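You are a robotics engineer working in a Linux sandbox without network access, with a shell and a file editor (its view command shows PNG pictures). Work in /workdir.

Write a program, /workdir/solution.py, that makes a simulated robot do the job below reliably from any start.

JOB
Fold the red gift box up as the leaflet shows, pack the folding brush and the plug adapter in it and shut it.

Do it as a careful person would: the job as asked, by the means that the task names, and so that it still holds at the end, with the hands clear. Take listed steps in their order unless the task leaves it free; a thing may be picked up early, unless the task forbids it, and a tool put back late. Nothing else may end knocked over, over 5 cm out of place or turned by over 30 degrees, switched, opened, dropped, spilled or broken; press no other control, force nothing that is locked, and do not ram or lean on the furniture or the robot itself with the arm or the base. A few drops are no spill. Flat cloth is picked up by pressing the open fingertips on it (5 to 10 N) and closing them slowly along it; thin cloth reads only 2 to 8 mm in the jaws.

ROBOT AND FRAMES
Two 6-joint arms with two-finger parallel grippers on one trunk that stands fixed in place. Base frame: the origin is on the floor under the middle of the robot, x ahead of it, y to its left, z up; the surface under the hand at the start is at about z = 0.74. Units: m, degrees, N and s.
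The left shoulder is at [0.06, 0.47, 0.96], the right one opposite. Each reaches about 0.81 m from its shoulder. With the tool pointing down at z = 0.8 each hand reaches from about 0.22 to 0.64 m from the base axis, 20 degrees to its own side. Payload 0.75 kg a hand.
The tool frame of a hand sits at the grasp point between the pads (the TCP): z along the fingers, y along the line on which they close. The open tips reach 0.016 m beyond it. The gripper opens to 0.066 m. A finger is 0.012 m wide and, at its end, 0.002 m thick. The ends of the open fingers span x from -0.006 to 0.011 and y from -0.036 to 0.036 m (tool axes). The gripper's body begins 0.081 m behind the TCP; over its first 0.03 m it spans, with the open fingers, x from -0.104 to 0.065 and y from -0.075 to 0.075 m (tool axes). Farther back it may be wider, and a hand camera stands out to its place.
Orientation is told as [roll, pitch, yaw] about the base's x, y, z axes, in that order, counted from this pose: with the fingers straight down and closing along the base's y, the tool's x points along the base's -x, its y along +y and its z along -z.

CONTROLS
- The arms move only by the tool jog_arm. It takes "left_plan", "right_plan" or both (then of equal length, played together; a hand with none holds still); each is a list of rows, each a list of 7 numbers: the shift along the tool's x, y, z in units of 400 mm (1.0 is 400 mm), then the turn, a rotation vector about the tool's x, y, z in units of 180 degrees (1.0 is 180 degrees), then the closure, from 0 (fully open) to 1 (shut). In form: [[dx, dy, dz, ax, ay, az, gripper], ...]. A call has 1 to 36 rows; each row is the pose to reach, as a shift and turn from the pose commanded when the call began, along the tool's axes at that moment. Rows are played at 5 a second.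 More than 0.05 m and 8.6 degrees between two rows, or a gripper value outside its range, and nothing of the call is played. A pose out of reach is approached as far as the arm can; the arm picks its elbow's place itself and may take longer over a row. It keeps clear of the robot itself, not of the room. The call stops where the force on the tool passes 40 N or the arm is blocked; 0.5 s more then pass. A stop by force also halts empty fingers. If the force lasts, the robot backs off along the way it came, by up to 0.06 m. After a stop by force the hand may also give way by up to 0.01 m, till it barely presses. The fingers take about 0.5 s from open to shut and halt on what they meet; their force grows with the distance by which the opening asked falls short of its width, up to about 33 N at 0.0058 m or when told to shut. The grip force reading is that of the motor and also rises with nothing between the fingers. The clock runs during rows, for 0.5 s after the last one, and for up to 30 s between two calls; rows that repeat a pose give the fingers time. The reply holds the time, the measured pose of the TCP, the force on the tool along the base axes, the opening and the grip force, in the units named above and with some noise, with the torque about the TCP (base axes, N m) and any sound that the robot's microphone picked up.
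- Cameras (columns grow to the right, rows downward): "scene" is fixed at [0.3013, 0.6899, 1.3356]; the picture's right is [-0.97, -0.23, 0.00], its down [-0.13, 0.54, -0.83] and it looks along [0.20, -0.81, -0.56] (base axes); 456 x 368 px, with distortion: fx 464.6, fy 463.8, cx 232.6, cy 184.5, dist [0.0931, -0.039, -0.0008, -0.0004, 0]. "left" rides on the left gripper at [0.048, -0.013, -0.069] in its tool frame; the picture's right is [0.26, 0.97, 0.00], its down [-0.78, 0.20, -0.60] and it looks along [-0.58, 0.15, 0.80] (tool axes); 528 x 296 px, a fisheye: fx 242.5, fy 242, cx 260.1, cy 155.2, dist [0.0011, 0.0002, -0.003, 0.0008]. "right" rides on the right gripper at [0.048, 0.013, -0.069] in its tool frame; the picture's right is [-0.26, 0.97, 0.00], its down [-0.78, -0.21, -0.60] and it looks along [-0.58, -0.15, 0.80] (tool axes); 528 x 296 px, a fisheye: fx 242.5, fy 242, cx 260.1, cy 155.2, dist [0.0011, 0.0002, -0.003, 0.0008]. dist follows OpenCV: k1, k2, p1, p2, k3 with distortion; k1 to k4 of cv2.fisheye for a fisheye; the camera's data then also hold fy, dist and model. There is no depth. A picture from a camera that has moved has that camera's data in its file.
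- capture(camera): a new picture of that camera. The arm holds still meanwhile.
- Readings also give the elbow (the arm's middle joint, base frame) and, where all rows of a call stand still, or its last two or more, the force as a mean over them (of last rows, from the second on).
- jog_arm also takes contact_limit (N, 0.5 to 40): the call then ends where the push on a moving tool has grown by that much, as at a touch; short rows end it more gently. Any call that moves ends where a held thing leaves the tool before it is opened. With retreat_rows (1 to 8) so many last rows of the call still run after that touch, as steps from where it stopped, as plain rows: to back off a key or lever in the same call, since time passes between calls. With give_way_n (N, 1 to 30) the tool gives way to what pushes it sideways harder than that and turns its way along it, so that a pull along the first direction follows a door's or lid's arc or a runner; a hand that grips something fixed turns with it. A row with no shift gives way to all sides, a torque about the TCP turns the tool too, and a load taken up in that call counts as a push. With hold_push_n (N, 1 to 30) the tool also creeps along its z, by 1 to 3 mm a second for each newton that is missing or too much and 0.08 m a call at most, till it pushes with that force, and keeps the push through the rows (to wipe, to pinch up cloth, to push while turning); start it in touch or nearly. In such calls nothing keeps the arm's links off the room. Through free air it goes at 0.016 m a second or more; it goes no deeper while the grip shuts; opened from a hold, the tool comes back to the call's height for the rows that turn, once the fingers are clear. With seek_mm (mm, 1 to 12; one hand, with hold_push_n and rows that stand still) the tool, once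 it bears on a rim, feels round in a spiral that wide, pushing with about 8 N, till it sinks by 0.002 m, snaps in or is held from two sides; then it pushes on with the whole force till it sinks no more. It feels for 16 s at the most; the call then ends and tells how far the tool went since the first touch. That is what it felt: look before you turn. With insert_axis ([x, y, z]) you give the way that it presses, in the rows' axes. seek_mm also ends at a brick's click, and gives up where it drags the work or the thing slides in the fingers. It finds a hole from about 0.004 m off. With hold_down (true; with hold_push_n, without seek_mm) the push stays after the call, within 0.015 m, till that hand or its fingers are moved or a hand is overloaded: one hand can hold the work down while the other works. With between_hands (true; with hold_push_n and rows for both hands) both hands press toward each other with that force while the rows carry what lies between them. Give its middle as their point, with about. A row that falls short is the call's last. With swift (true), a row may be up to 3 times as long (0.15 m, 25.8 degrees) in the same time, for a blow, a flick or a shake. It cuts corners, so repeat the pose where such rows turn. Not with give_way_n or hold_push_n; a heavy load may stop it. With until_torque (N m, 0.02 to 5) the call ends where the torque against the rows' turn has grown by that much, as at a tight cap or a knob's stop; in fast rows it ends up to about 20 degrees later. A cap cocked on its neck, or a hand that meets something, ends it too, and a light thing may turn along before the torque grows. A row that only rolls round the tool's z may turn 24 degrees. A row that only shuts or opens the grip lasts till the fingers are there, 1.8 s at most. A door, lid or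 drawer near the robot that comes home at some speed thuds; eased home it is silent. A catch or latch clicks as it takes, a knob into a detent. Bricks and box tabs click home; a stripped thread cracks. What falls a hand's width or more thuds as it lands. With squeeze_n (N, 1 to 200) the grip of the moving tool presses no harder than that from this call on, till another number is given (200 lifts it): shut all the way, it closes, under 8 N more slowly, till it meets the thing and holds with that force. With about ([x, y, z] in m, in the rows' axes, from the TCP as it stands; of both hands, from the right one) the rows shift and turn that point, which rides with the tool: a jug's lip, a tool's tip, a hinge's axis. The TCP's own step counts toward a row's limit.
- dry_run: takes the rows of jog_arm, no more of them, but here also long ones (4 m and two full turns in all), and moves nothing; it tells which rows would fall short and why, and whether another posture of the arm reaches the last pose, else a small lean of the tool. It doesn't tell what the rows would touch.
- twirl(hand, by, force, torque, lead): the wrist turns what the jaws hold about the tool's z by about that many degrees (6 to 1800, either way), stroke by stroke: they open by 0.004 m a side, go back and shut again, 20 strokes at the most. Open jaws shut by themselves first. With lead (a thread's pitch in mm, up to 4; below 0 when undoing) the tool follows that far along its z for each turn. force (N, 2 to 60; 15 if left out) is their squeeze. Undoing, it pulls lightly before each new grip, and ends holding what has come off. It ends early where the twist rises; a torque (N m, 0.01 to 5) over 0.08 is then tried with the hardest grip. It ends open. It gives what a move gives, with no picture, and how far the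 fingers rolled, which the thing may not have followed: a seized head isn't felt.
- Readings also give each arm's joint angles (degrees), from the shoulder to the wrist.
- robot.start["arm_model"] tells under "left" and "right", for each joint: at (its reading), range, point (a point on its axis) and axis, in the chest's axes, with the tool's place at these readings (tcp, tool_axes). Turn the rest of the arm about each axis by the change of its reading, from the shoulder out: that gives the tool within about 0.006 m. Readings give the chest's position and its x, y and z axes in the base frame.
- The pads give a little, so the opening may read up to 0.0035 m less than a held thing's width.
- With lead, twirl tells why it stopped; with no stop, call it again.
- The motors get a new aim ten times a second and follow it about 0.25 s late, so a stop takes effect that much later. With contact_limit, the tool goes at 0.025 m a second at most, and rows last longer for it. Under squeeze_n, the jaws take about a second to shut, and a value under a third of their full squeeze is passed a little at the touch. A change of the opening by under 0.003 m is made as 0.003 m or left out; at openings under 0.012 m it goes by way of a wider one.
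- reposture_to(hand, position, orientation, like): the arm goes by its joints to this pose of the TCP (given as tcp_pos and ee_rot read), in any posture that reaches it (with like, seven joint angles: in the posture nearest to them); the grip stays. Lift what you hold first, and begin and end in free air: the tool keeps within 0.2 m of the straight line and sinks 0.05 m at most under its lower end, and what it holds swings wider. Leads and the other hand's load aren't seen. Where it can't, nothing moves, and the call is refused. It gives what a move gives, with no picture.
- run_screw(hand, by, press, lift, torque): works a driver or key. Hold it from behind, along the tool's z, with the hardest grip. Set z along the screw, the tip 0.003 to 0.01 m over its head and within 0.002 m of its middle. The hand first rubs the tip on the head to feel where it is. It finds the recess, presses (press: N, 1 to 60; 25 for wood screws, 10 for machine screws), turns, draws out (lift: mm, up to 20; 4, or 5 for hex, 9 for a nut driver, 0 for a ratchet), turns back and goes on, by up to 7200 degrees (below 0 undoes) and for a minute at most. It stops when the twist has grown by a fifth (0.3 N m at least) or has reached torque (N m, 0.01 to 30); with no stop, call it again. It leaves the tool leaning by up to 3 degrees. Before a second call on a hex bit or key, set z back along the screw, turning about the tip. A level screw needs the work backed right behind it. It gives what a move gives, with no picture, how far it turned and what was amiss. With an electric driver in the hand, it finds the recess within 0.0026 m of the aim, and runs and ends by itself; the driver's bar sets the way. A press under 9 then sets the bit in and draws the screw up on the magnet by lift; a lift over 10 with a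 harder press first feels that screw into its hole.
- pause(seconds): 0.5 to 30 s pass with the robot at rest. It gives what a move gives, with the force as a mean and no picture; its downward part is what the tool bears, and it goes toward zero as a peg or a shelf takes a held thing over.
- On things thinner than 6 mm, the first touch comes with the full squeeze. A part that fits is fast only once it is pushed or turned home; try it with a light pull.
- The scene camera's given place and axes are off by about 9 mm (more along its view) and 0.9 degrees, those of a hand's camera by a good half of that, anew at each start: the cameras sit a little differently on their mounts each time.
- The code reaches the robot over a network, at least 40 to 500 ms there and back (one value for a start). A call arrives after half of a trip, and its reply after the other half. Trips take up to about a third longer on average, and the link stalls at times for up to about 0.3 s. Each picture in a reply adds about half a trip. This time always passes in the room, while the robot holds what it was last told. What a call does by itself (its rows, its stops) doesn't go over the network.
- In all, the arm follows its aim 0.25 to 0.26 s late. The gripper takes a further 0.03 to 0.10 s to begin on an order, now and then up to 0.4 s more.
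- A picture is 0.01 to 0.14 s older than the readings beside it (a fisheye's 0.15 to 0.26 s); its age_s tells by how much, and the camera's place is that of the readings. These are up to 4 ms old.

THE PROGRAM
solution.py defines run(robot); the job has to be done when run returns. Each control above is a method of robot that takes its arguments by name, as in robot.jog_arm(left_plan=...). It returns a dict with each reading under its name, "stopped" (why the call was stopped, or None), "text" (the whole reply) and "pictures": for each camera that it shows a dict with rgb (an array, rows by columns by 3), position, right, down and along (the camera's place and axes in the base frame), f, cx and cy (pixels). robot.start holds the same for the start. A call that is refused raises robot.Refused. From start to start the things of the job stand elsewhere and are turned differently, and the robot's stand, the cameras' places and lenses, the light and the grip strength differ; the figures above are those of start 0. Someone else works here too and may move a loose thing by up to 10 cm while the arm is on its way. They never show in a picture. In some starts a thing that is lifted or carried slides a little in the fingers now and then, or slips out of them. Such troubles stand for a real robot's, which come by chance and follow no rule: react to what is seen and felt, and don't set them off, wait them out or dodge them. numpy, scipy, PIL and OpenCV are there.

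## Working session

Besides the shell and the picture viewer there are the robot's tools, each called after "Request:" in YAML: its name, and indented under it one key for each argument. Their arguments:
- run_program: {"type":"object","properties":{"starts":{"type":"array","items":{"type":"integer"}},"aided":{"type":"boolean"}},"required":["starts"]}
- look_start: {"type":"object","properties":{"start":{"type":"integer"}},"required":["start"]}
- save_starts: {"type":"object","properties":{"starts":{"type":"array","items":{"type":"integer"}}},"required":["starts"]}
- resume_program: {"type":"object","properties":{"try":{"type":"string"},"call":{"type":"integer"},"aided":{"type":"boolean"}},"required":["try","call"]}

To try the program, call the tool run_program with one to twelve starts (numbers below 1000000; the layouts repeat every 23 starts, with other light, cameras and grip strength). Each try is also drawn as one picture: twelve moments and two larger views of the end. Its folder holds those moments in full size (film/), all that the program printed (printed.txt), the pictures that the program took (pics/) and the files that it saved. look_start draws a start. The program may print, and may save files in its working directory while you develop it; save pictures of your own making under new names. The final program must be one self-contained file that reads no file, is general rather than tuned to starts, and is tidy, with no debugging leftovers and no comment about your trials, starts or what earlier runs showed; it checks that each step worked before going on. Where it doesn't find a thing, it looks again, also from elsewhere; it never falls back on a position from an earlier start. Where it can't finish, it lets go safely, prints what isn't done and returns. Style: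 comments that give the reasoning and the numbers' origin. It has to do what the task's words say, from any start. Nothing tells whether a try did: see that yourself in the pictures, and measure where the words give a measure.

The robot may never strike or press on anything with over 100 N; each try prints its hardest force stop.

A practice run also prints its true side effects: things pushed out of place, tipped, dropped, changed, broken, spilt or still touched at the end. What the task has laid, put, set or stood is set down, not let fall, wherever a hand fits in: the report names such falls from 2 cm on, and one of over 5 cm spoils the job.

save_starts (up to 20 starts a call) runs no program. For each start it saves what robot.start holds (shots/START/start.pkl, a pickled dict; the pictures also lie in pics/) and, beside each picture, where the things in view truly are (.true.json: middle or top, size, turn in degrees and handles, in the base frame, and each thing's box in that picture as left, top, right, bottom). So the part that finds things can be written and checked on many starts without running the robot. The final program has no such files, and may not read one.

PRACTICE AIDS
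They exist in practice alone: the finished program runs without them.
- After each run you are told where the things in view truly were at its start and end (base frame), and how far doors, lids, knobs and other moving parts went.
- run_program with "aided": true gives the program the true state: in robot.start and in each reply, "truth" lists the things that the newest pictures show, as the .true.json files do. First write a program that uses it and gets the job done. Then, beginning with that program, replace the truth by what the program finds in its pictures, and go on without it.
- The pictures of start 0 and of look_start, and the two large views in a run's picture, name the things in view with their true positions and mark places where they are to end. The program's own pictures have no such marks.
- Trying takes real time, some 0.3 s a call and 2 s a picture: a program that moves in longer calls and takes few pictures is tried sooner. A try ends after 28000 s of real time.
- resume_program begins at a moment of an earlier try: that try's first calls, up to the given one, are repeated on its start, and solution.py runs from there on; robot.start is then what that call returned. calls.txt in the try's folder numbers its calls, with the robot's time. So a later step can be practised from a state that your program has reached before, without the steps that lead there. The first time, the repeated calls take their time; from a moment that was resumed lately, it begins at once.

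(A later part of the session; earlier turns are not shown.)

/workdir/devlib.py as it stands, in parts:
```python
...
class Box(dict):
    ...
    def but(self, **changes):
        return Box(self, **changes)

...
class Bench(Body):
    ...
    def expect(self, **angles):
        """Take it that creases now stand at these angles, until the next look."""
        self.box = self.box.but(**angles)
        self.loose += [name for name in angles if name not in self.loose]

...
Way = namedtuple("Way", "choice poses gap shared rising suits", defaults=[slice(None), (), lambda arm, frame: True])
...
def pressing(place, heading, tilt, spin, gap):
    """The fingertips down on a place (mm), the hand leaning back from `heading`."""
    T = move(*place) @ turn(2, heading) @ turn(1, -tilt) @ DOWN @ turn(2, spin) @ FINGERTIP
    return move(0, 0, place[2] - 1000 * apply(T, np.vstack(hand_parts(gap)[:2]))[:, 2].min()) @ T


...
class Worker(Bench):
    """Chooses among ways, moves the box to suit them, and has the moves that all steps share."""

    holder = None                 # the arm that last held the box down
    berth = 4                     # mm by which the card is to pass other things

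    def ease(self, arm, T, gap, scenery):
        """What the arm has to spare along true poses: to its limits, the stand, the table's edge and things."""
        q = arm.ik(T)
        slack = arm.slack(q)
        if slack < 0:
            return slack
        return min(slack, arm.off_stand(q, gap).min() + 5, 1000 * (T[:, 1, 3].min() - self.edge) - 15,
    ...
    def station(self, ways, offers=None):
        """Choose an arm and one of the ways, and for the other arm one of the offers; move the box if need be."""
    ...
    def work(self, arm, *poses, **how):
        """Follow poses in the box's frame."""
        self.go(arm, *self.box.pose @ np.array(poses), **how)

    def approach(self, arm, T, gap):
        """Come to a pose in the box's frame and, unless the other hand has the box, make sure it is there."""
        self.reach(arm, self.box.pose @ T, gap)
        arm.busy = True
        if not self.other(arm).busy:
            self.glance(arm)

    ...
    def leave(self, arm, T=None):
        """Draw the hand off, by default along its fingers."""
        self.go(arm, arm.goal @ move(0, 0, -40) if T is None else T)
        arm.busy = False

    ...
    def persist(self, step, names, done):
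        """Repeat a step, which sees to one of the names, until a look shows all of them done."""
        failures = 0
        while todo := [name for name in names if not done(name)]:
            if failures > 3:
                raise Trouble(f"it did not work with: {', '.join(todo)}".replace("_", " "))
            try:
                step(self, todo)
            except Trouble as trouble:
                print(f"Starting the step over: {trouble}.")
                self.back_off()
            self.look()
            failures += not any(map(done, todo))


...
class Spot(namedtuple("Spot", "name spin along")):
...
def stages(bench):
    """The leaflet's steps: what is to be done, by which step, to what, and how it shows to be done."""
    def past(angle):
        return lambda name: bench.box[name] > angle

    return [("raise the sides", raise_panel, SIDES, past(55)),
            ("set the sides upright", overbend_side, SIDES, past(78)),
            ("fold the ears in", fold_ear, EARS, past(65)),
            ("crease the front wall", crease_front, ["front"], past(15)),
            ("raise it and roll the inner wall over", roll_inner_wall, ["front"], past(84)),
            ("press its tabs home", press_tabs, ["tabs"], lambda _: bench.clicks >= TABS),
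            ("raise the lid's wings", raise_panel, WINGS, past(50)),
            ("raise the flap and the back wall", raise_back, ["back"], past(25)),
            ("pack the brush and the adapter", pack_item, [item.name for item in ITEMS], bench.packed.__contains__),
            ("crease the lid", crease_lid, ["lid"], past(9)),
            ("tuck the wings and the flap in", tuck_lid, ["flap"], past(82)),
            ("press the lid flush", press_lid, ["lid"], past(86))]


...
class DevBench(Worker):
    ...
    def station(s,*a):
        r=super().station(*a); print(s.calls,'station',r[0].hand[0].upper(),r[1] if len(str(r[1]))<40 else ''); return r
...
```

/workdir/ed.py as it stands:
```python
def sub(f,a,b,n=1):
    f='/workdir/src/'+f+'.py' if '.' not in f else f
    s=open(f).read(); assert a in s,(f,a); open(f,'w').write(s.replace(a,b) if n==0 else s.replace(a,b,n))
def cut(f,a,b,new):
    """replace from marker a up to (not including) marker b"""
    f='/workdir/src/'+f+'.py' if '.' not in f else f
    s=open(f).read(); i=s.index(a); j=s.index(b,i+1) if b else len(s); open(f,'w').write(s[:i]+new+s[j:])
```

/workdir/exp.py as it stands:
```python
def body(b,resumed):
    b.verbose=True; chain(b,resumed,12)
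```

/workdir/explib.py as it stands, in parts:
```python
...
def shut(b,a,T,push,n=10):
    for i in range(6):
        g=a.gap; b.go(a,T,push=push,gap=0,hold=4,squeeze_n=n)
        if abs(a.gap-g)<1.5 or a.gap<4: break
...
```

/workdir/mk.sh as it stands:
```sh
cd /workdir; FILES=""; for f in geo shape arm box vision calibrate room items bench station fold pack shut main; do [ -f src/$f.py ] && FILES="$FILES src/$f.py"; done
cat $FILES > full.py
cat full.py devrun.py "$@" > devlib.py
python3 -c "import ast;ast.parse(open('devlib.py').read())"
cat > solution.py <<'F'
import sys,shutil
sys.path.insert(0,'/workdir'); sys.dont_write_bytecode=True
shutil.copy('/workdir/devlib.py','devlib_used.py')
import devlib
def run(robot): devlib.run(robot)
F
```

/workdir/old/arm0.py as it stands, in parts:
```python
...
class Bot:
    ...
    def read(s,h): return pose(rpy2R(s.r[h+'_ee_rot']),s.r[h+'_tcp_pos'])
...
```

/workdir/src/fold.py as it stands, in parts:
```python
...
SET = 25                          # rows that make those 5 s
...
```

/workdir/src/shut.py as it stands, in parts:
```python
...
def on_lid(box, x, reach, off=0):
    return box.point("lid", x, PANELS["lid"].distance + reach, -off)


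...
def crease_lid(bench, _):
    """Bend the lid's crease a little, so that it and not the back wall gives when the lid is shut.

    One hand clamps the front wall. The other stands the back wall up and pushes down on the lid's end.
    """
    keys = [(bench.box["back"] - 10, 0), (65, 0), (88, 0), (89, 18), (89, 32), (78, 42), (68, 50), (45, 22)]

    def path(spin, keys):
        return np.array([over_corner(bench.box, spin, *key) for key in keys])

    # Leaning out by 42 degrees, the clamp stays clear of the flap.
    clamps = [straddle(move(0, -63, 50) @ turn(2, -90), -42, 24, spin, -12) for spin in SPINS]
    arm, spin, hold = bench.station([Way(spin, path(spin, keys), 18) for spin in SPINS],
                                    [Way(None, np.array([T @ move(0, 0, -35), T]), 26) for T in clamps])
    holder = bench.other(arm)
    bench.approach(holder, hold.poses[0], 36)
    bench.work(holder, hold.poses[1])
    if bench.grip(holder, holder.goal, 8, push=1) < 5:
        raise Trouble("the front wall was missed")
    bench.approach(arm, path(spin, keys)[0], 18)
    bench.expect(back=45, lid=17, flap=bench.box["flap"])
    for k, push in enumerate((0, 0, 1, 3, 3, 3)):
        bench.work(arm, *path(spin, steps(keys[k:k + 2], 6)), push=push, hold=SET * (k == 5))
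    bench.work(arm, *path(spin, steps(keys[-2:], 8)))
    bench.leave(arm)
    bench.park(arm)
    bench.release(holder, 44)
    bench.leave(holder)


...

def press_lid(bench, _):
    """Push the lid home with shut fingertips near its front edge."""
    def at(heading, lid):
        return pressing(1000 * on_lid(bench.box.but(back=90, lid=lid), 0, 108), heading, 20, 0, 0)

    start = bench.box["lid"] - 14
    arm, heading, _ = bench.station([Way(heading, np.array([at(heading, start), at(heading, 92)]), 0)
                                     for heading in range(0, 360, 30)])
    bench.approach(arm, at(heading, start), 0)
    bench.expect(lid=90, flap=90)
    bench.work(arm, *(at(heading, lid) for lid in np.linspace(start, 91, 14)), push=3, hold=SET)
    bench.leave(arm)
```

View /workdir/runs/084_start8/film.png

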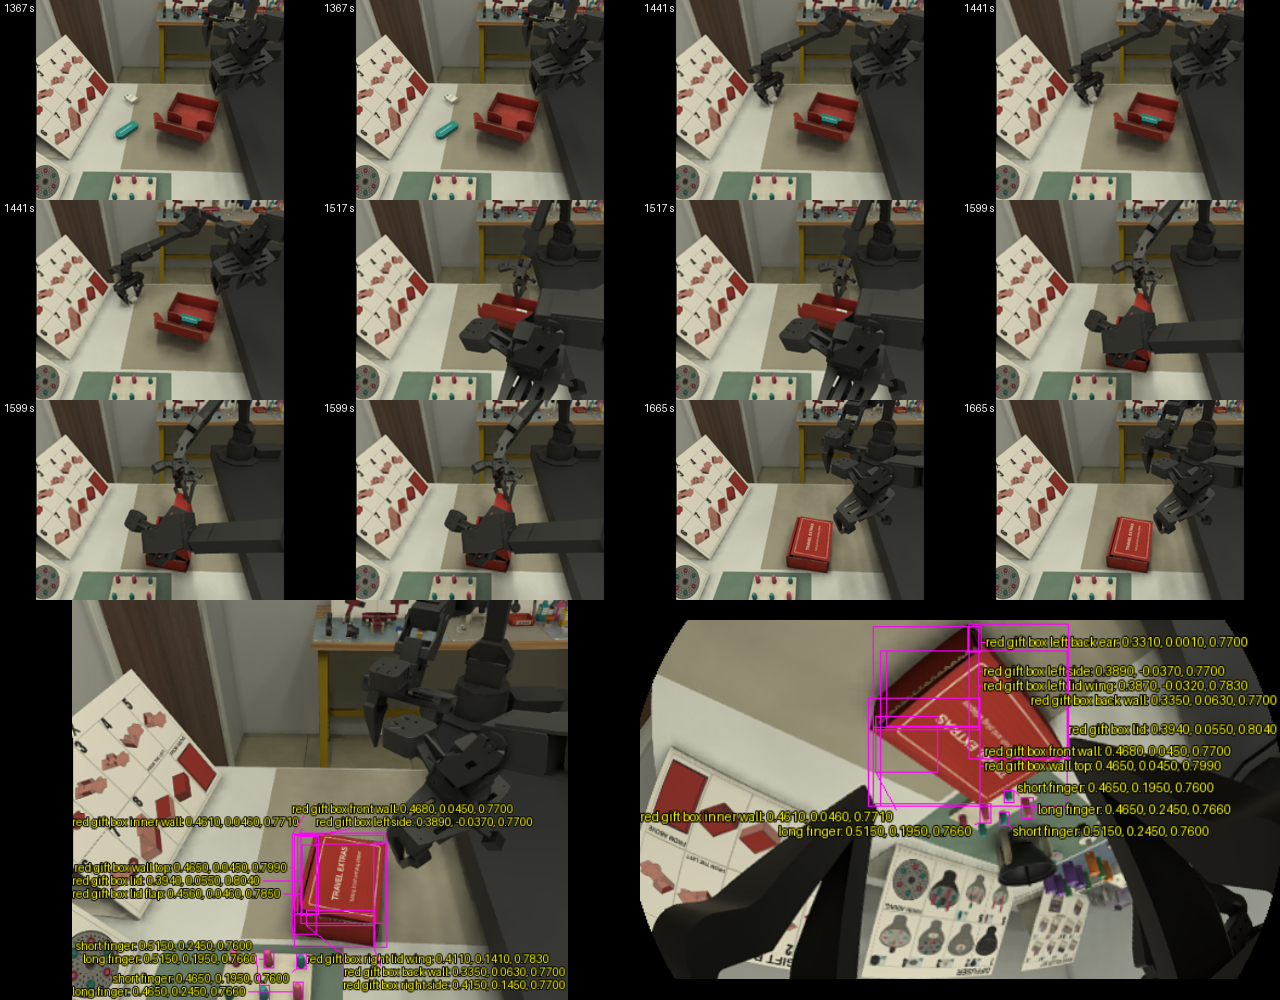

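```bash
cd /workdir; cat > /tmp/e.py <<'EOF'
from ed import *
cut('shut','def press_lid(','    bench.leave(arm)\n@@END','') if 0 else None
s=open('src/shut.py').read()
i=s.index('def press_lid(')
s=s[:i]+'''def press_lid(bench, _):
    """Push the lid level with shut fingertips near its front edge."""
    box = bench.box

    def at(heading, lid):
        return pressing(1000 * on_lid(box.but(lid=lid), 0, 108), heading, 20, 0, 0)

    start, level = box["lid"] - 12, 180.5 - box["back"]
    arm, heading, _ = bench.station([Way(heading, np.array([at(heading, start), at(heading, level)]), 0)
                                     for heading in range(0, 360, 30)])
    bench.approach(arm, at(heading, start), 0)
    bench.expect(lid=level, flap=90)
    bench.work(arm, *(at(heading, lid) for lid in np.linspace(start, level, 14)), push=3 + bench.failures, hold=SET)
    bench.leave(arm)
'''
open('src/shut.py','w').write(s)
sub('main','''["lid"], past(86))]''','''["lid"], lambda _: bench.box["back"] + bench.box["lid"] > 178.5)]''')
sub('station','''        failures = 0
        while todo := [name for name in names if not done(name)]:
            if failures > 3:''','''        self.failures = 0
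        while todo := [name for name in names if not done(name)]:
            if self.failures > 3:''')
sub('station','''            failures += not any(map(done, todo))''','''            self.failures += not any(map(done, todo))''')
sub('station','''    berth = 4 ''','''    failures = 0                  # how often the present step has been tried in vain
    berth = 4 ''')
EOF
python3 /tmp/e.py; sh mk.sh exp.py; cat src/fold.py
```

```text
# ----------------------------------------------------------------- folding
# A crease that is held for 5 s keeps about 0.63 of its bend beyond 8 degrees, so all
# that has to stay up by itself is bent well past its place.

SET = 25                          # rows that make those 5 s
SPINS = 1, -1                     # which finger is the inner one
# A panel's length out from its crease, and the places along the crease where it can be taken (mm).
SPANS = {"right_side": (57, (0, -40, 40)), "left_side": (57, (0, -40, 40)), "right_wing": (50, (202,)),
         "left_wing": (50, (-202,)), "flap": (48.4, (0, -15, 15))}
BASE_PLACES = list(product((-25, 0, 25), (0, 15, 30, 45)))
TABS = 2
END_PLACES = [(0, 165), (0, 210), (0, -155)]


class Spot(namedtuple("Spot", "name spin along")):
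    """A place and way round to take a panel that lies on the table."""

    def at(self, roll, gap, out=-3, up=0):
        return straddle(FLAT.hinge(self.name), roll, gap, self.spin, out, self.along, up)

    @property
    def pinch(self):
        return self.at(0, CARD, -CARD / 2)

    @property
    def poses(self):
        """The extremes of levering it up."""
        return self.at(*np.transpose([(0, 66, -3, 65), (-4, 66, -3, 0), (25, 60, -3, 0), (48, 66, -3, 0),
                                      (48, 45, -3, 0), (0, 4, -3, 0)]))


def spots(*names):
    return [Spot(name, spin, along) for name in names for along in SPANS[name][1] for spin in SPINS]


def rest_angle(bend):
    return 0.63 * (bend - 8)


def span_of(box, name):
    """How far a panel reaches out from its crease, and how high (mm)."""
    angle = np.radians(box[name])
    return SPANS[name][0] * np.cos(angle) + CARD * np.sin(angle), SPANS[name][0] * np.sin(angle)


def stroke(bench, arm, spot):
    """Bend a panel up that lies too low for a finger to get under it.

    One fingertip presses inside the crease while the other clamps the far edge, and the hand
    rolls up about the first. Both hold by friction alone, of about half their force. So the
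    hand presses hard, squeezes little, and pulls inward, which loads the edge but not the tip.
    """
    name, at = spot.name, spot.at
    span, height = span_of(bench.box, name)
    inset = min((66 - span) / 2, 8)
    wide = span + 2 * inset
    pull = -3.5 * (bench.box.pose @ FLAT.hinge(name))[:3, 0]
    # At this roll, and as the wrist gives, the outer fingertip is beside the edge and just on the table.
    low = -1.4
    bench.approach(arm, at(low, wide, -inset, 25 + height), wide)
    bench.work(arm, at(low, wide, -inset), step=0.008)
    bench.go(arm, arm.goal, push=21, hold=1)
    bench.expect(**{name: bench.box[name]})
    gap = bench.grip(arm, bench.box.pose @ at(low, span + inset - 0.5, -inset), 6, push=pull - 21 * Z)
    if gap < span - 1 - height / 6:
        raise Trouble("the edge was missed")
    bench.anchor(arm, at(low, gap, -inset))
    bench.work(arm, *at(np.linspace(low, 20, 9), gap, -inset), push=pull - 21 * Z)
    # If the fingers have closed in, the edge has slipped off or the panel stands up already.
    top = 48 if arm.gap > gap - 12 else 20
    # By now the crease has broken, and takes less force.
    bench.work(arm, *at(np.linspace(20, top, 10), gap, -inset), push=pull - 16 * Z, hold=SET - 5)
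    if arm.gap > 1:
        beyond = np.degrees(np.arccos(np.clip((arm.gap - 0.6 * inset + 1) / SPANS[name][0], 0, 1)))
        bench.expect(**{name: max(rest_angle(top + beyond - 4), bench.box[name])})
    bench.work(arm, at(top, 66, -inset, 2), gap=66, hold=3)
    bench.work(arm, at(10, 66, -inset, 6))
    bench.leave(arm, bench.box.pose @ at(0, 66, -inset, 65))


def lever_up(bench, arm, spot):
    for _ in range(5):
        if bench.box[spot.name] > 38:
            return
        stroke(bench, arm, spot)
    raise Trouble("the panel did not come up")


def pinch_root(bench, arm, spot):
    """From 38 degrees on, a panel's edge slides up the pad, and shutting the fingers stands it upright."""
    span, height = span_of(bench.box, spot.name)
    bench.approach(arm, spot.at(0, span + 14, -4, 12 + height), span + 14)
    bench.work(arm, spot.at(0, span + 14, -4), step=0.008)
    bench.go(arm, arm.goal, push=16, hold=1)
    bench.expect(**{spot.name: bench.box[spot.name]})
    for gap in np.linspace(span, 8, 4):
        bench.work(arm, spot.at(0, gap, -4), gap=gap, push=16, hold=1, squeeze_n=12)
    if not 1.2 < bench.grip(arm, bench.box.pose @ spot.pinch, 12, push=3) < 8:
        raise Trouble("the panel did not stand up between the fingers")
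    bench.anchor(arm, spot.pinch)


def raise_panel(bench, names):
    """Stand a side or a wing up and lean it in by 45 degrees."""
    arm, spot, _ = bench.station([Way(spot, spot.poses, 66, rising=family(spot.name)) for spot in spots(*names)])
    lever_up(bench, arm, spot)
    if bench.box[spot.name] > 68:         # the last stroke has taken it all the way
        return
    pinch_root(bench, arm, spot)
    bench.expect(**{spot.name: 72})
    bench.work(arm, *spot.at(np.linspace(0, 45, 10), CARD, -CARD / 2, 4), push=2, hold=SET)
    bench.work(arm, spot.at(0, CARD, -3, 2))
    bench.release(arm, 50, bench.box.pose @ spot.at(0, 50, -8, 2))
    bench.leave(arm, bench.box.pose @ spot.at(0, 50, -8, 65))


def overbend_side(bench, names):
    """Push a side over to 152 degrees with one pad, 47 mm from the crease: then it stays upright."""
    def at(name, spin, angle):
        x, _, z = np.moveaxis(1000 * apply(turn(1, -np.asarray(angle)), mm(47, 0, -CARD / 2)), -1, 0)
        return straddle(bench.box.hinge(name), 0, 40, spin, x - 40, 0, z - CARD / 2)

    ways = [Way((name, spin), np.array([move(0, 0, 35) @ at(name, spin, 45), *at(name, spin, (45, 90, 152))]), 40)
            for name, spin in product(names, SPINS)]
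    arm, (name, spin), hold = bench.station(ways, holds(bench.box, END_PLACES, 40))
    bench.hold(bench.other(arm), hold, 6)
    start = bench.box[name] - 14
    bench.approach(arm, move(0, 0, 35) @ at(name, spin, start), 40)
    bench.expect(**{name: 89}, **{ear: -14 for ear in EARS if PANELS[ear].parent == name})
    bench.work(arm, *at(name, spin, np.linspace(start, 135, 11)))
    down = (bench.box.pose @ bench.box.hinge(name) @ turn(1, -152))[:3, 2]
    bench.work(arm, at(name, spin, 152), push=12 * down, step=0.003, hold=SET + 5)
    bench.work(arm, *at(name, spin, np.linspace(135, 75, 8)))
    bench.leave(arm)
    bench.leave(bench.other(arm))


def on_ear(box, name, spin, depth):
    """A pinch on an ear from above, 38 mm from its crease and `depth` below its top."""
    x, y = np.sign(PANELS[name].corners[0])
    axes = np.transpose([-x * spin * Y, spin * Z, -x * X])
    return box.frames()[name] @ move(x * (146.5 - depth), y * (63.2 + 38), CARD / 2) @ pose(axes) @ FINGERTIP


def fold_ear(bench, names):
    """Swing an ear in to 150 degrees."""
    def at(name, spin, angle, side=88):
        return on_ear(bench.box.but(**{PANELS[name].parent: side, name: angle}), name, spin, 13)

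    ways = [Way((name, spin), np.array([move(0, 0, 30) @ at(name, spin, -14), *at(name, spin, np.linspace(-14, 150, 8)),
                                        move(0, 0, 35) @ at(name, spin, 90)]), 26)
            for name, spin in product(names, SPINS)]
    arm, (name, spin), hold = bench.station(ways, holds(bench.box, END_PLACES, 40))
    bench.hold(bench.other(arm), hold, 6)
    start = bench.box[name]
    first = at(name, spin, start, bench.box[PANELS[name].parent])
    bench.approach(arm, move(0, 0, 30) @ first, 30)
    bench.work(arm, first, step=0.008)
    if not 1.2 < bench.grip(arm, arm.goal, 8) < 6:
        raise Trouble("the ear was missed")
    bench.expect(**{name: 89})
    bench.work(arm, *at(name, spin, np.linspace(start, 150, 22)), push=1, hold=SET)
    bench.work(arm, *at(name, spin, np.linspace(150, 90, 8)), push=1)
    bench.release(arm, 20)
    bench.leave(arm)
    bench.leave(bench.other(arm))


def crease_front(bench, _):
    """Tip the box forward by a front ear, so that the table bends the front wall.

    Levering it up like the sides would break the inner wall's crease first; a broken crease
    takes all further bend, and the wall would then jam on the floor instead of rolling over.
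    """
    def tipped(angle):
        return CREASES["front"] @ turn(1, angle) @ inv(CREASES["front"])

    def at(name, spin):
        return on_ear(bench.box, name, spin, 30)

    top = 45
    swept = apply(tipped(np.linspace(10, top, 6)), bench.box.points(family("back"))).reshape(-1, 3)

    def clear(name, spin):
        return lambda arm, frame: arm.clearance(arm.ik(frame @ tipped(top) @ at(name, spin)), CARD, apply(frame, swept)) > 15

    ways = [Way((name, spin), np.array([move(0, 0, 45) @ at(name, spin), *tipped(np.linspace(0, top, 4)) @ at(name, spin)]),
                20, rising=PANELS, suits=clear(name, spin))
            for name, spin in product(("right_front_ear", "left_front_ear"), SPINS)]
    arm, choice, _ = bench.station(ways)
    bench.park(bench.other(arm))
    bench.approach(arm, move(0, 0, 45) @ at(*choice), 24)
    bench.work(arm, at(*choice), step=0.008)
    if not 1.2 < bench.grip(arm, arm.goal, 25) < 6:
        raise Trouble("the ear was missed")
    bench.expect(front=rest_angle(top))
    bench.work(arm, *tipped(np.linspace(0, top, 16)) @ at(*choice), push=4, hold=SET)
    bench.work(arm, *tipped(np.linspace(top, 0, 16)) @ at(*choice), push=2)
    bench.release(arm, 24)
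    bench.leave(arm, move(0, 0, 45) @ arm.goal)


# Rolling the inner wall over: angles of front, rim and inner wall; the hand's roll; the outer
# finger's distance from the front wall; the inner finger's place on the inner wall.
ROLL_OVER = np.array([(62, 0, 0, 28, 50, 36), (88, 20, 8, 28, 35, 36), (84, 66, 10, 28, 10, 42),
                      (84, 83, 15, 25, 4, 44), (86, 90, 25, 14, 3, 45), (88, 95, 35, 0, 3, 47),
                      (88, 95, 50, 0, 4, 49), (88, 95, 64, 0, 4, 50)], float)


def cupping(box, spin, keys):
    """One finger behind the front wall and the other on the inner wall's back. Gives poses and gaps."""
    front, rim, inner, roll, free, reach = keys.T
    frames = box.but(front=front, rim=rim, inner=inner).frames()
    tip = frames["inner"] @ move(0, -PANELS["inner"].distance - reach, 0)
    height = 1000 * (inv(frames["front"]) @ tip)[:, 2, 3]
    gaps = np.minimum(64, (height + free) / np.cos(np.radians(roll - 90 + front)))
    return straddle(pose(p=tip[:, :3, 3]) @ turn(2, -90), -roll, gaps, spin), gaps


def across_front(spin, gap, along=0, up=9):
    """The outer fingertip at the foot of the front wall, the other `gap` farther in."""
    return straddle(move(along, gap - 70, up) @ turn(2, -90), 0, gap, spin)


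def roll_inner_wall(bench, _):
    """Raise the front wall and roll the inner wall over the ears."""
    def scooping(spin, front, gap):
        """The far edge on a pad, 20 mm from the fingertip, with the hand leaning out."""
        edge = Box(front=front).frames()["inner"] @ move(0, -187, 0)
        return straddle(pose(p=edge[..., :3, 3]) @ turn(2, -90), -28, gap, spin) @ move(0, 0, 20)

    keys, start = ROLL_OVER, max(min(bench.box["front"], 55) - 5, 14)
    ways = [Way(spin, np.array([move(0, -10, 30) @ scooping(spin, start, 4), scooping(spin, start, 4),
                                *cupping(bench.box, spin, keys)[0], across_front(spin, 9), across_front(spin, 30, up=80)]),
                64, slice(6), family("front")) for spin in SPINS]
    arm, spin, hold = bench.station(ways, holds(bench.box, BASE_PLACES, 10))
    bench.hold(bench.other(arm), hold, 12)
    bench.approach(arm, move(0, -10, 30) @ scooping(spin, start, 4), 4)
    bench.work(arm, move(0, -10, 0) @ scooping(spin, start, 4))
    bench.expect(front=90, rim=81, inner=98)
    bench.work(arm, *scooping(spin, np.linspace(start, 50, 8), 4))
    bench.work(arm, scooping(spin, 58, 50), gap=50, hold=2)
    for k in range(len(keys) - 1):
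        poses, gaps = cupping(bench.box, spin, np.linspace(keys[k], keys[k + 1], 7)[1:])
        bench.play(arm, arm.ik(bench.box.pose @ poses), gap=gaps, hold=2, push=3 * (k > 1))
        if k == 2:                # the wall is now between the fingers, and needs the holder's room
            bench.leave(bench.other(arm))
            bench.park(bench.other(arm))
    press_home(bench, arm, spin)


def press_home(bench, arm, spin, along=0):
    """Shut the fingers on the double wall, which slides the tabs over their slots, and press them in."""
    for gap in (30, 25, 20, 16, 12.5):
        bench.work(arm, across_front(spin, gap, along), gap=gap, step=0.004, hold=2)
    if not 6 < bench.grip(arm, bench.box.pose @ across_front(spin, 9, along), 20) < 11:
        raise Trouble("the inner wall did not come to the front wall")
    for up, force in ((8, 8), (7, 14), (6, 19), (5, 23)):
        if bench.clicks < TABS:
            bench.work(arm, across_front(spin, 9, along, up), push=force, step=0.002, hold=3)
    bench.release(arm, 26)
    bench.leave(arm, move(0, 0, 75) @ arm.goal)


def press_tabs(bench, _):
    """Take the double wall anew, if possible at another place, when a tab has not clicked."""
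    places = np.random.default_rng(round(bench.reply["time_s"])).permutation([-45, 0, 45])[:2]
    ways = [Way((spin, along), np.array([across_front(spin, 44, along, up) for up in (80, 9)]), 44)
            for spin, along in product(SPINS, places)]
    arm, (spin, along), _ = bench.station(ways)
    bench.approach(arm, move(0, -5, 0) @ across_front(spin, 44, along, 80), 44)
    bench.work(arm, move(0, -5, 0) @ across_front(spin, 44, along))
    press_home(bench, arm, spin, along)


def swung(crease, grip, angle, roll, outward=0.0):
    """A pinch with its fingertips carried round a crease by `angle`, but the hand rolled by only `roll`."""
    axis = FLAT.hinge(crease) @ move(0, 0, -CARD / 2)
    tips = inv(axis) @ grip @ inv(FINGERTIP)
    place = apply(turn(1, -angle) @ move(outward, 0, 0), tips[:3, 3])
    return axis @ pose(p=place) @ turn(1, -roll) @ pose(tips[:3, :3]) @ FINGERTIP


def raise_back(bench, _):
    """Stand the flap up and lift lid and back wall by it; the lid's own crease stays flat."""
    def at(spot, angle, roll=0.0):
        return swung("back", spot.pinch, angle, roll, np.minimum(angle / 3, 3))

    ways = [Way(spot, np.array([*spot.poses, *at(spot, np.linspace(0, 95, 6)),
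                                at(spot, 42, 52), at(spot, 44, 15) @ move(0, 0, -60)]), CARD, slice(6, None),
                family("back")) for spot in spots("flap")]
    arm, spot, hold = bench.station(ways, holds(bench.box, BASE_PLACES, 10))
    lever_up(bench, arm, spot)
    pinch_root(bench, arm, spot)
    bench.hold(bench.other(arm), hold, 8)
    bench.expect(flap=52, back=40, lid=2)
    bench.work(arm, *at(spot, np.linspace(0, 94, 30)), hold=SET)
    # On the way up the flap was bent back, so it is set again on the way down.
    bench.work(arm, *at(spot, np.linspace(94, 55, 10)), *at(spot, *np.linspace((55, 0), (42, 52), 12).T), hold=SET)
    bench.work(arm, *at(spot, 44, np.linspace(48, 15, 6)))
    bench.release(arm, 40)
    bench.leave(arm, arm.goal @ move(0, 0, -60))
    bench.leave(bench.other(arm))
```

Request:
run_program:
  starts: [0,1,2,3]
  aided: true

```text
start 0: the program ran to its end; ended at 292 s after 201 calls; force stops 0; side effects: none; picture: runs/085_start0/film.png
truly, at the start (base frame, m): red gift box middle [0.3, -0.108, 0.741], turned -17.0 degrees; folding brush middle [0.602, 0.066, 0.75], turned 158.0 degrees; red gift box inside top [0.3, -0.107, 0.743], turned -17.0 degrees; plug adapter middle [0.5, -0.222, 0.751], turned -4.0 degrees; red gift box lid middle [0.353, 0.069, 0.741], turned to -0.0 degrees (shut 90.0, open 0.0); red gift box lid flap middle [0.377, 0.151, 0.741], turned to -0.0 degrees (shut 90.0, open 0.0); red gift box back wall middle [0.327, -0.017, 0.741], turned to -0.0 degrees (shut 90.0, open 0.0); red gift box left lid wing middle [0.25, 0.103, 0.741], turned to 0.0 degrees (shut 90.0, open 0.0); red gift box right lid wing middle [0.457, 0.041, 0.741], turned to 0.0 degrees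 (shut 90.0, open 0.0); short finger middle [0.465, 0.195, 0.76], turned -90.0 degrees; red gift box right front ear middle [0.388, -0.231, 0.741], turned to -0.0 degrees (shut 90.0, open 0.0); red gift box left back ear middle [0.211, 0.015, 0.741], turned to 0.0 degrees (shut 90.0, open 0.0); red gift box right back ear middle [0.441, -0.054, 0.741], turned to 0.0 degrees (shut 90.0, open 0.0); long finger middle [0.465, 0.245, 0.766], turned -90.0 degrees; long finger middle [0.515, 0.195, 0.766], turned -90.0 degrees; red gift box inner wall middle [0.254, -0.26, 0.741], turned to -0.0 degrees (shut 90.0, open 0.0)
truly, at the end (base frame, m): red gift box middle [0.288, -0.111, 0.742], turned -17.0 degrees; folding brush middle [0.602, 0.066, 0.75], turned 158.0 degrees; red gift box inside top [0.288, -0.109, 0.743], turned -17.0 degrees; plug adapter middle [0.5, -0.222, 0.751], turned -4.0 degrees; red gift box right front ear middle [0.356, -0.228, 0.769], turned to 0.0 degrees (shut 90.0, open 0.0); red gift box right side middle [0.383, -0.14, 0.769], turned to 73.2 degrees (shut 90.0, open 0.0); red gift box front wall middle [0.26, -0.202, 0.742], turned to 0.1 degrees (shut 90.0, open 0.0); red gift box lid middle [0.342, 0.066, 0.742], turned to 0.0 degrees (shut 90.0, open 0.0); red gift box wall top middle [0.251, -0.232, 0.742], turned to -0.0 degrees (shut 90.0, open 0.0); red gift box inner wall middle [0.241, -0.262, 0.742], turned to 0.0 degrees (shut 90.0, open 0.0); red gift box left lid wing middle [0.24, 0.101, 0.742], turned to 0.9 degrees (shut 90.0, open 0.0); red gift box lid flap middle [0.367, 0.148, 0.742], turned to -0.0 degrees (shut 90.0, open 0.0); red gift box back wall middle [0.316, -0.02, 0.742], turned to -0.0 degrees (shut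 90.0, open 0.0); red gift box right back ear middle [0.41, -0.051, 0.769], turned to 0.1 degrees (shut 90.0, open 0.0); red gift box left back ear middle [0.2, 0.013, 0.742], turned to 0.7 degrees (shut 90.0, open 0.0); red gift box right lid wing middle [0.446, 0.038, 0.742], turned to 0.6 degrees (shut 90.0, open 0.0)
truly, parts that move: red gift box lid turns from 90 (shut) to 0 (open) degrees: -0 at the start, -0.1 to -0 on the way, 0 at the end; red gift box lid flap turns from 90 (shut) to 0 (open) degrees: -0 at the start, -0 to -0 on the way, -0 at the end; red gift box back wall turns from 90 (shut) to 0 (open) degrees: -0 at the start, -0.9 to 0.6 on the way, -0 at the end; red gift box left lid wing turns from 90 (shut) to 0 (open) degrees: 0 at the start, 0 to 0.9 on the way, 0.9 at the end; red gift box right lid wing turns from 90 (shut) to 0 (open) degrees: 0 at the start, 0 to 0.7 on the way, 0.6 at the end; red gift box right front ear turns from 90 (shut) to 0 (open) degrees: -0 at the start, -0 to -0 on the way, 0 at the end; red gift box left back ear turns from 90 (shut) to 0 (open) degrees: 0 at the start, 0 to 0.7 on the way, 0.7 at the end; red gift box right back ear turns from 90 (shut) to 0 (open) degrees: 0 at the start, 0 to 0.1 on the way, 0.1 at the end

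start 1: the program ran to its end; ended at 1078 s after 582 calls; force stops 0; side effects: none; picture: runs/085_start1/film.png
truly, at the start (base frame, m): red gift box middle [0.361, -0.077, 0.741], turned -28.0 degrees; folding brush middle [0.572, -0.182, 0.75], turned -164.0 degrees; red gift box inside top [0.362, -0.075, 0.743], turned -28.0 degrees; plug adapter middle [0.655, 0.159, 0.751], turned -44.0 degrees; lamp lens middle [0.487, 0.735, 0.753], turned -90.0 degrees; red gift box right front ear middle [0.424, -0.214, 0.741], turned to -0.0 degrees (shut 90.0, open 0.0); red gift box front wall middle [0.316, -0.161, 0.741], turned to -0.0 degrees (shut 90.0, open 0.0); red gift box wall top middle [0.302, -0.189, 0.741], turned to -0.0 degrees (shut 90.0, open 0.0); red gift box inner wall middle [0.287, -0.217, 0.741], turned to -0.0 degrees (shut 90.0, open 0.0); heat dial middle [0.487, 0.796, 0.748], turned -50.0 degrees; air baffle middle [0.52, 0.635, 0.752], turned -90.0 degrees; medium roller middle [0.559, 0.734, 0.771], turned -90.0 degrees; small roller middle [0.487, 0.859, 0.771], turned -90.0 degrees; red gift box right side middle [0.467, -0.133, 0.741], turned to -0.0 degrees (shut 90.0, open 0.0); center button middle [0.5, 0.555, 0.749], turned -90.0 degrees; small roller middle [0.559, 0.796, 0.771], turned -90.0 degrees
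truly, at the end (base frame, m): red gift box middle [0.337, -0.012, 0.742], turned -23.0 degrees; folding brush middle [0.572, -0.182, 0.75], turned -164.0 degrees; red gift box inside top [0.337, -0.01, 0.743], turned -23.0 degrees; plug adapter middle [0.655, 0.159, 0.751], turned -44.0 degrees; red gift box wall top middle [0.312, -0.07, 0.799], turned to 80.7 degrees (shut 90.0, open 0.0); red gift box inner wall middle [0.314, -0.067, 0.771], turned to 98.5 degrees (shut 90.0, open 0.0); red gift box front wall middle [0.311, -0.074, 0.77], turned to 89.6 degrees (shut 90.0, open 0.0); red gift box left side middle [0.252, 0.024, 0.77], turned to 89.7 degrees (shut 90.0, open 0.0); red gift box left lid wing middle [0.313, 0.202, 0.752], turned to 30.5 degrees (shut 90.0, open 0.0); red gift box left back ear middle [0.304, 0.072, 0.77], turned to 85.8 degrees (shut 90.0, open 0.0); red gift box right side middle [0.421, -0.047, 0.77], turned to 89.8 degrees (shut 90.0, open 0.0); red gift box right back ear middle [0.419, 0.024, 0.77], turned to 86.4 degrees (shut 90.0, open 0.0); red gift box lid middle [0.408, 0.159, 0.741], turned to 0.0 degrees (shut 90.0, open 0.0); red gift box back wall middle [0.374, 0.076, 0.742], turned to -0.0 degrees (shut 90.0, open 0.0); red gift box lid flap middle [0.441, 0.238, 0.742], turned to 0.6 degrees (shut 90.0, open 0.0); red gift box right lid wing middle [0.495, 0.126, 0.762], turned to 73.3 degrees (shut 90.0, open 0.0)
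truly, parts that move: red gift box right front ear turns from 90 (shut) to 0 (open) degrees: -0 at the start, -38.7 to 150.5 on the way, 89.6 at the end; red gift box front wall turns from 90 (shut) to 0 (open) degrees: -0 at the start, -0.2 to 90.5 on the way, 89.6 at the end; red gift box wall top turns from 90 (shut) to 0 (open) degrees: -0 at the start, -0.2 to 98.3 on the way, 80.7 at the end; red gift box inner wall turns from 90 (shut) to 0 (open) degrees: -0 at the start, -0 to 109.6 on the way, 98.5 at the end; red gift box right side turns from 90 (shut) to 0 (open) degrees: -0 at the start, -0 to 151.6 on the way, 89.8 at the end; red gift box left front ear turns from 90 (shut) to 0 (open) degrees: -0 at the start, -28.1 to 150.1 on the way, 89.6 at the end; red gift box left side turns from 90 (shut) to 0 (open) degrees: -0 at the start, -0 to 148.7 on the way, 89.7 at the end; red gift box back wall turns from 90 (shut) to 0 (open) degrees: -0 at the start, -1.2 to 0.4 on the way, -0 at the end

start 2: the program ran to its end; ended at 282 s after 191 calls; force stops 0; side effects: none; picture: runs/085_start2/film.png
truly, at the start (base frame, m): red gift box middle [0.346, -0.166, 0.741], turned -4.0 degrees; folding brush middle [0.568, -0.027, 0.75], turned -128.0 degrees; red gift box inside top [0.346, -0.165, 0.743], turned -4.0 degrees; plug adapter middle [0.557, -0.259, 0.751], turned 29.0 degrees; lamp lens middle [0.437, 0.635, 0.753], turned -90.0 degrees; medium roller middle [0.509, 0.634, 0.771], turned -90.0 degrees; small roller middle [0.509, 0.696, 0.771], turned -90.0 degrees; heat dial middle [0.437, 0.696, 0.748], turned -50.0 degrees; small roller middle [0.437, 0.759, 0.771], turned -90.0 degrees; air baffle middle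 [0.47, 0.535, 0.752], turned -90.0 degrees; medium roller middle [0.509, 0.759, 0.771], turned -90.0 degrees; red gift box inner wall middle [0.336, -0.325, 0.741], turned to -0.0 degrees (shut 90.0, open 0.0); large roller middle [0.581, 0.634, 0.771], turned -90.0 degrees; red gift box wall top middle [0.338, -0.293, 0.741], turned to -0.0 degrees (shut 90.0, open 0.0); center button middle [0.45, 0.455, 0.749], turned -90.0 degrees; large roller middle [0.581, 0.696, 0.771], turned -90.0 degrees
truly, at the end (base frame, m): red gift box middle [0.305, -0.165, 0.741], turned -3.0 degrees; folding brush middle [0.568, -0.027, 0.75], turned -128.0 degrees; red gift box inside top [0.305, -0.163, 0.743], turned -3.0 degrees; plug adapter middle [0.557, -0.259, 0.751], turned 29.0 degrees; red gift box left front ear middle [0.18, -0.25, 0.742], turned to 0.5 degrees (shut 90.0, open 0.0); red gift box lid middle [0.316, 0.02, 0.742], turned to -0.0 degrees (shut 90.0, open 0.0); red gift box left lid wing middle [0.209, 0.029, 0.742], turned to 0.1 degrees (shut 90.0, open 0.0); red gift box front wall middle [0.3, -0.26, 0.742], turned to 0.0 degrees (shut 90.0, open 0.0); red gift box left side middle [0.185, -0.158, 0.742], turned to 0.1 degrees (shut 90.0, open 0.0); red gift box wall top middle [0.298, -0.292, 0.742], turned to -0.0 degrees (shut 90.0, open 0.0); red gift box lid flap middle [0.322, 0.105, 0.741], turned to 0.0 degrees (shut 90.0, open 0.0); red gift box back wall middle [0.311, -0.07, 0.742], turned to 0.0 degrees (shut 90.0, open 0.0); red gift box inner wall middle [0.296, -0.323, 0.742], turned to 0.0 degrees (shut 90.0, open 0.0); red gift box left back ear middle [0.191, -0.065, 0.742], turned to 0.1 degrees (shut 90.0, open 0.0); red gift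 box right lid wing middle [0.424, 0.016, 0.742], turned to 0.2 degrees (shut 90.0, open 0.0); red gift box right back ear middle [0.427, -0.08, 0.756], turned to 0.1 degrees (shut 90.0, open 0.0)
truly, parts that move: red gift box inner wall turns from 90 (shut) to 0 (open) degrees: -0 at the start, -0 to -0 on the way, 0 at the end; red gift box wall top turns from 90 (shut) to 0 (open) degrees: -0 at the start, -0 to -0 on the way, -0 at the end; red gift box left front ear turns from 90 (shut) to 0 (open) degrees: -0 at the start, -0 to 0.8 on the way, 0.5 at the end; red gift box front wall turns from 90 (shut) to 0 (open) degrees: -0 at the start, -0 to 0.6 on the way, 0 at the end; red gift box left side turns from 90 (shut) to 0 (open) degrees: -0 at the start, -0 to 0.2 on the way, 0.1 at the end; red gift box left back ear turns from 90 (shut) to 0 (open) degrees: 0 at the start, 0 to 0.2 on the way, 0.1 at the end; red gift box right front ear turns from 90 (shut) to 0 (open) degrees: -0 at the start, -0 to -0 on the way, 0 at the end; red gift box back wall turns from 90 (shut) to 0 (open) degrees: -0 at the start, -1.2 to 0.1 on the way, 0 at the end

start 3: the program ran to its end; ended at 1079 s after 591 calls; force stops 0; side effects: none; picture: runs/085_start3/film.png
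truly, at the start (base frame, m): red gift box middle [0.337, -0.035, 0.741], turned -11.0 degrees; folding brush middle [0.621, 0.116, 0.75], turned 104.0 degrees; red gift box inside top [0.337, -0.033, 0.743], turned -11.0 degrees; plug adapter middle [0.577, -0.158, 0.751], turned 73.0 degrees; lamp lens middle [0.487, 0.685, 0.753], turned -90.0 degrees; small roller middle [0.487, 0.809, 0.771], turned -90.0 degrees; red gift box left front ear middle [0.201, -0.103, 0.741], turned to -0.0 degrees (shut 90.0, open 0.0); red gift box front wall middle [0.318, -0.129, 0.741], turned to -0.0 degrees (shut 90.0, open 0.0); heat dial middle [0.487, 0.746, 0.748], turned -50.0 degrees; red gift box wall top middle [0.312, -0.16, 0.741], turned to -0.0 degrees (shut 90.0, open 0.0); red gift box inner wall middle [0.306, -0.191, 0.741], turned to -0.0 degrees (shut 90.0, open 0.0); medium roller middle [0.559, 0.684, 0.771], turned -90.0 degrees; red gift box left side middle [0.219, -0.012, 0.741], turned to -0.0 degrees (shut 90.0, open 0.0); small roller middle [0.559, 0.746, 0.771], turned -90.0 degrees; air baffle middle [0.52, 0.585, 0.752], turned -90.0 degrees; medium roller middle [0.559, 0.809, 0.771], turned -90.0 degrees
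truly, at the end (base frame, m): red gift box middle [0.389, -0.078, 0.742], turned -13.0 degrees; folding brush middle [0.621, 0.116, 0.75], turned 104.0 degrees; red gift box inside top [0.39, -0.076, 0.743], turned -13.0 degrees; plug adapter middle [0.577, -0.158, 0.751], turned 73.0 degrees; red gift box wall top middle [0.375, -0.14, 0.799], turned to 81.0 degrees (shut 90.0, open 0.0); red gift box left side middle [0.3, -0.058, 0.77], turned to 90.2 degrees (shut 90.0, open 0.0); red gift box inner wall middle [0.376, -0.136, 0.771], turned to 98.2 degrees (shut 90.0, open 0.0); red gift box left lid wing middle [0.328, 0.128, 0.753], turned to 33.6 degrees (shut 90.0, open 0.0); red gift box front wall middle [0.375, -0.143, 0.77], turned to 89.6 degrees (shut 90.0, open 0.0); red gift box left back ear middle [0.343, -0.001, 0.77], turned to 85.8 degrees (shut 90.0, open 0.0); red gift box lid middle [0.43, 0.103, 0.742], turned to -0.1 degrees (shut 90.0, open 0.0); red gift box right back ear middle [0.464, -0.028, 0.77], turned to 86.6 degrees (shut 90.0, open 0.0); red gift box right side middle [0.479, -0.098, 0.77], turned to 89.9 degrees (shut 90.0, open 0.0); red gift box lid flap middle [0.448, 0.186, 0.742], turned to 0.5 degrees (shut 90.0, open 0.0); red gift box back wall middle [0.41, 0.015, 0.742], turned to 0.0 degrees (shut 90.0, open 0.0); red gift box right lid wing middle [0.521, 0.086, 0.762], turned to 73.0 degrees (shut 90.0, open 0.0)
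truly, parts that move: red gift box left front ear turns from 90 (shut) to 0 (open) degrees: -0 at the start, -32 to 149.6 on the way, 89.6 at the end; red gift box front wall turns from 90 (shut) to 0 (open) degrees: -0 at the start, -0.1 to 90.6 on the way, 89.6 at the end; red gift box wall top turns from 90 (shut) to 0 (open) degrees: -0 at the start, -0.1 to 98.4 on the way, 81 at the end; red gift box inner wall turns from 90 (shut) to 0 (open) degrees: -0 at the start, -0 to 109.4 on the way, 98.2 at the end; red gift box left side turns from 90 (shut) to 0 (open) degrees: -0 at the start, -0 to 149.7 on the way, 90.2 at the end; red gift box right front ear turns from 90 (shut) to 0 (open) degrees: -0 at the start, -19.9 to 150 on the way, 89.6 at the end; red gift box right side turns from 90 (shut) to 0 (open) degrees: -0 at the start, -0 to 145.4 on the way, 89.9 at the end; red gift box back wall turns from 90 (shut) to 0 (open) degrees: -0 at the start, -2.9 to 2.1 on the way, 0 at the end
```

```bash
cd /workdir; ls runs | tail -4
```

```text
085_start0
085_start1
085_start2
085_start3
```

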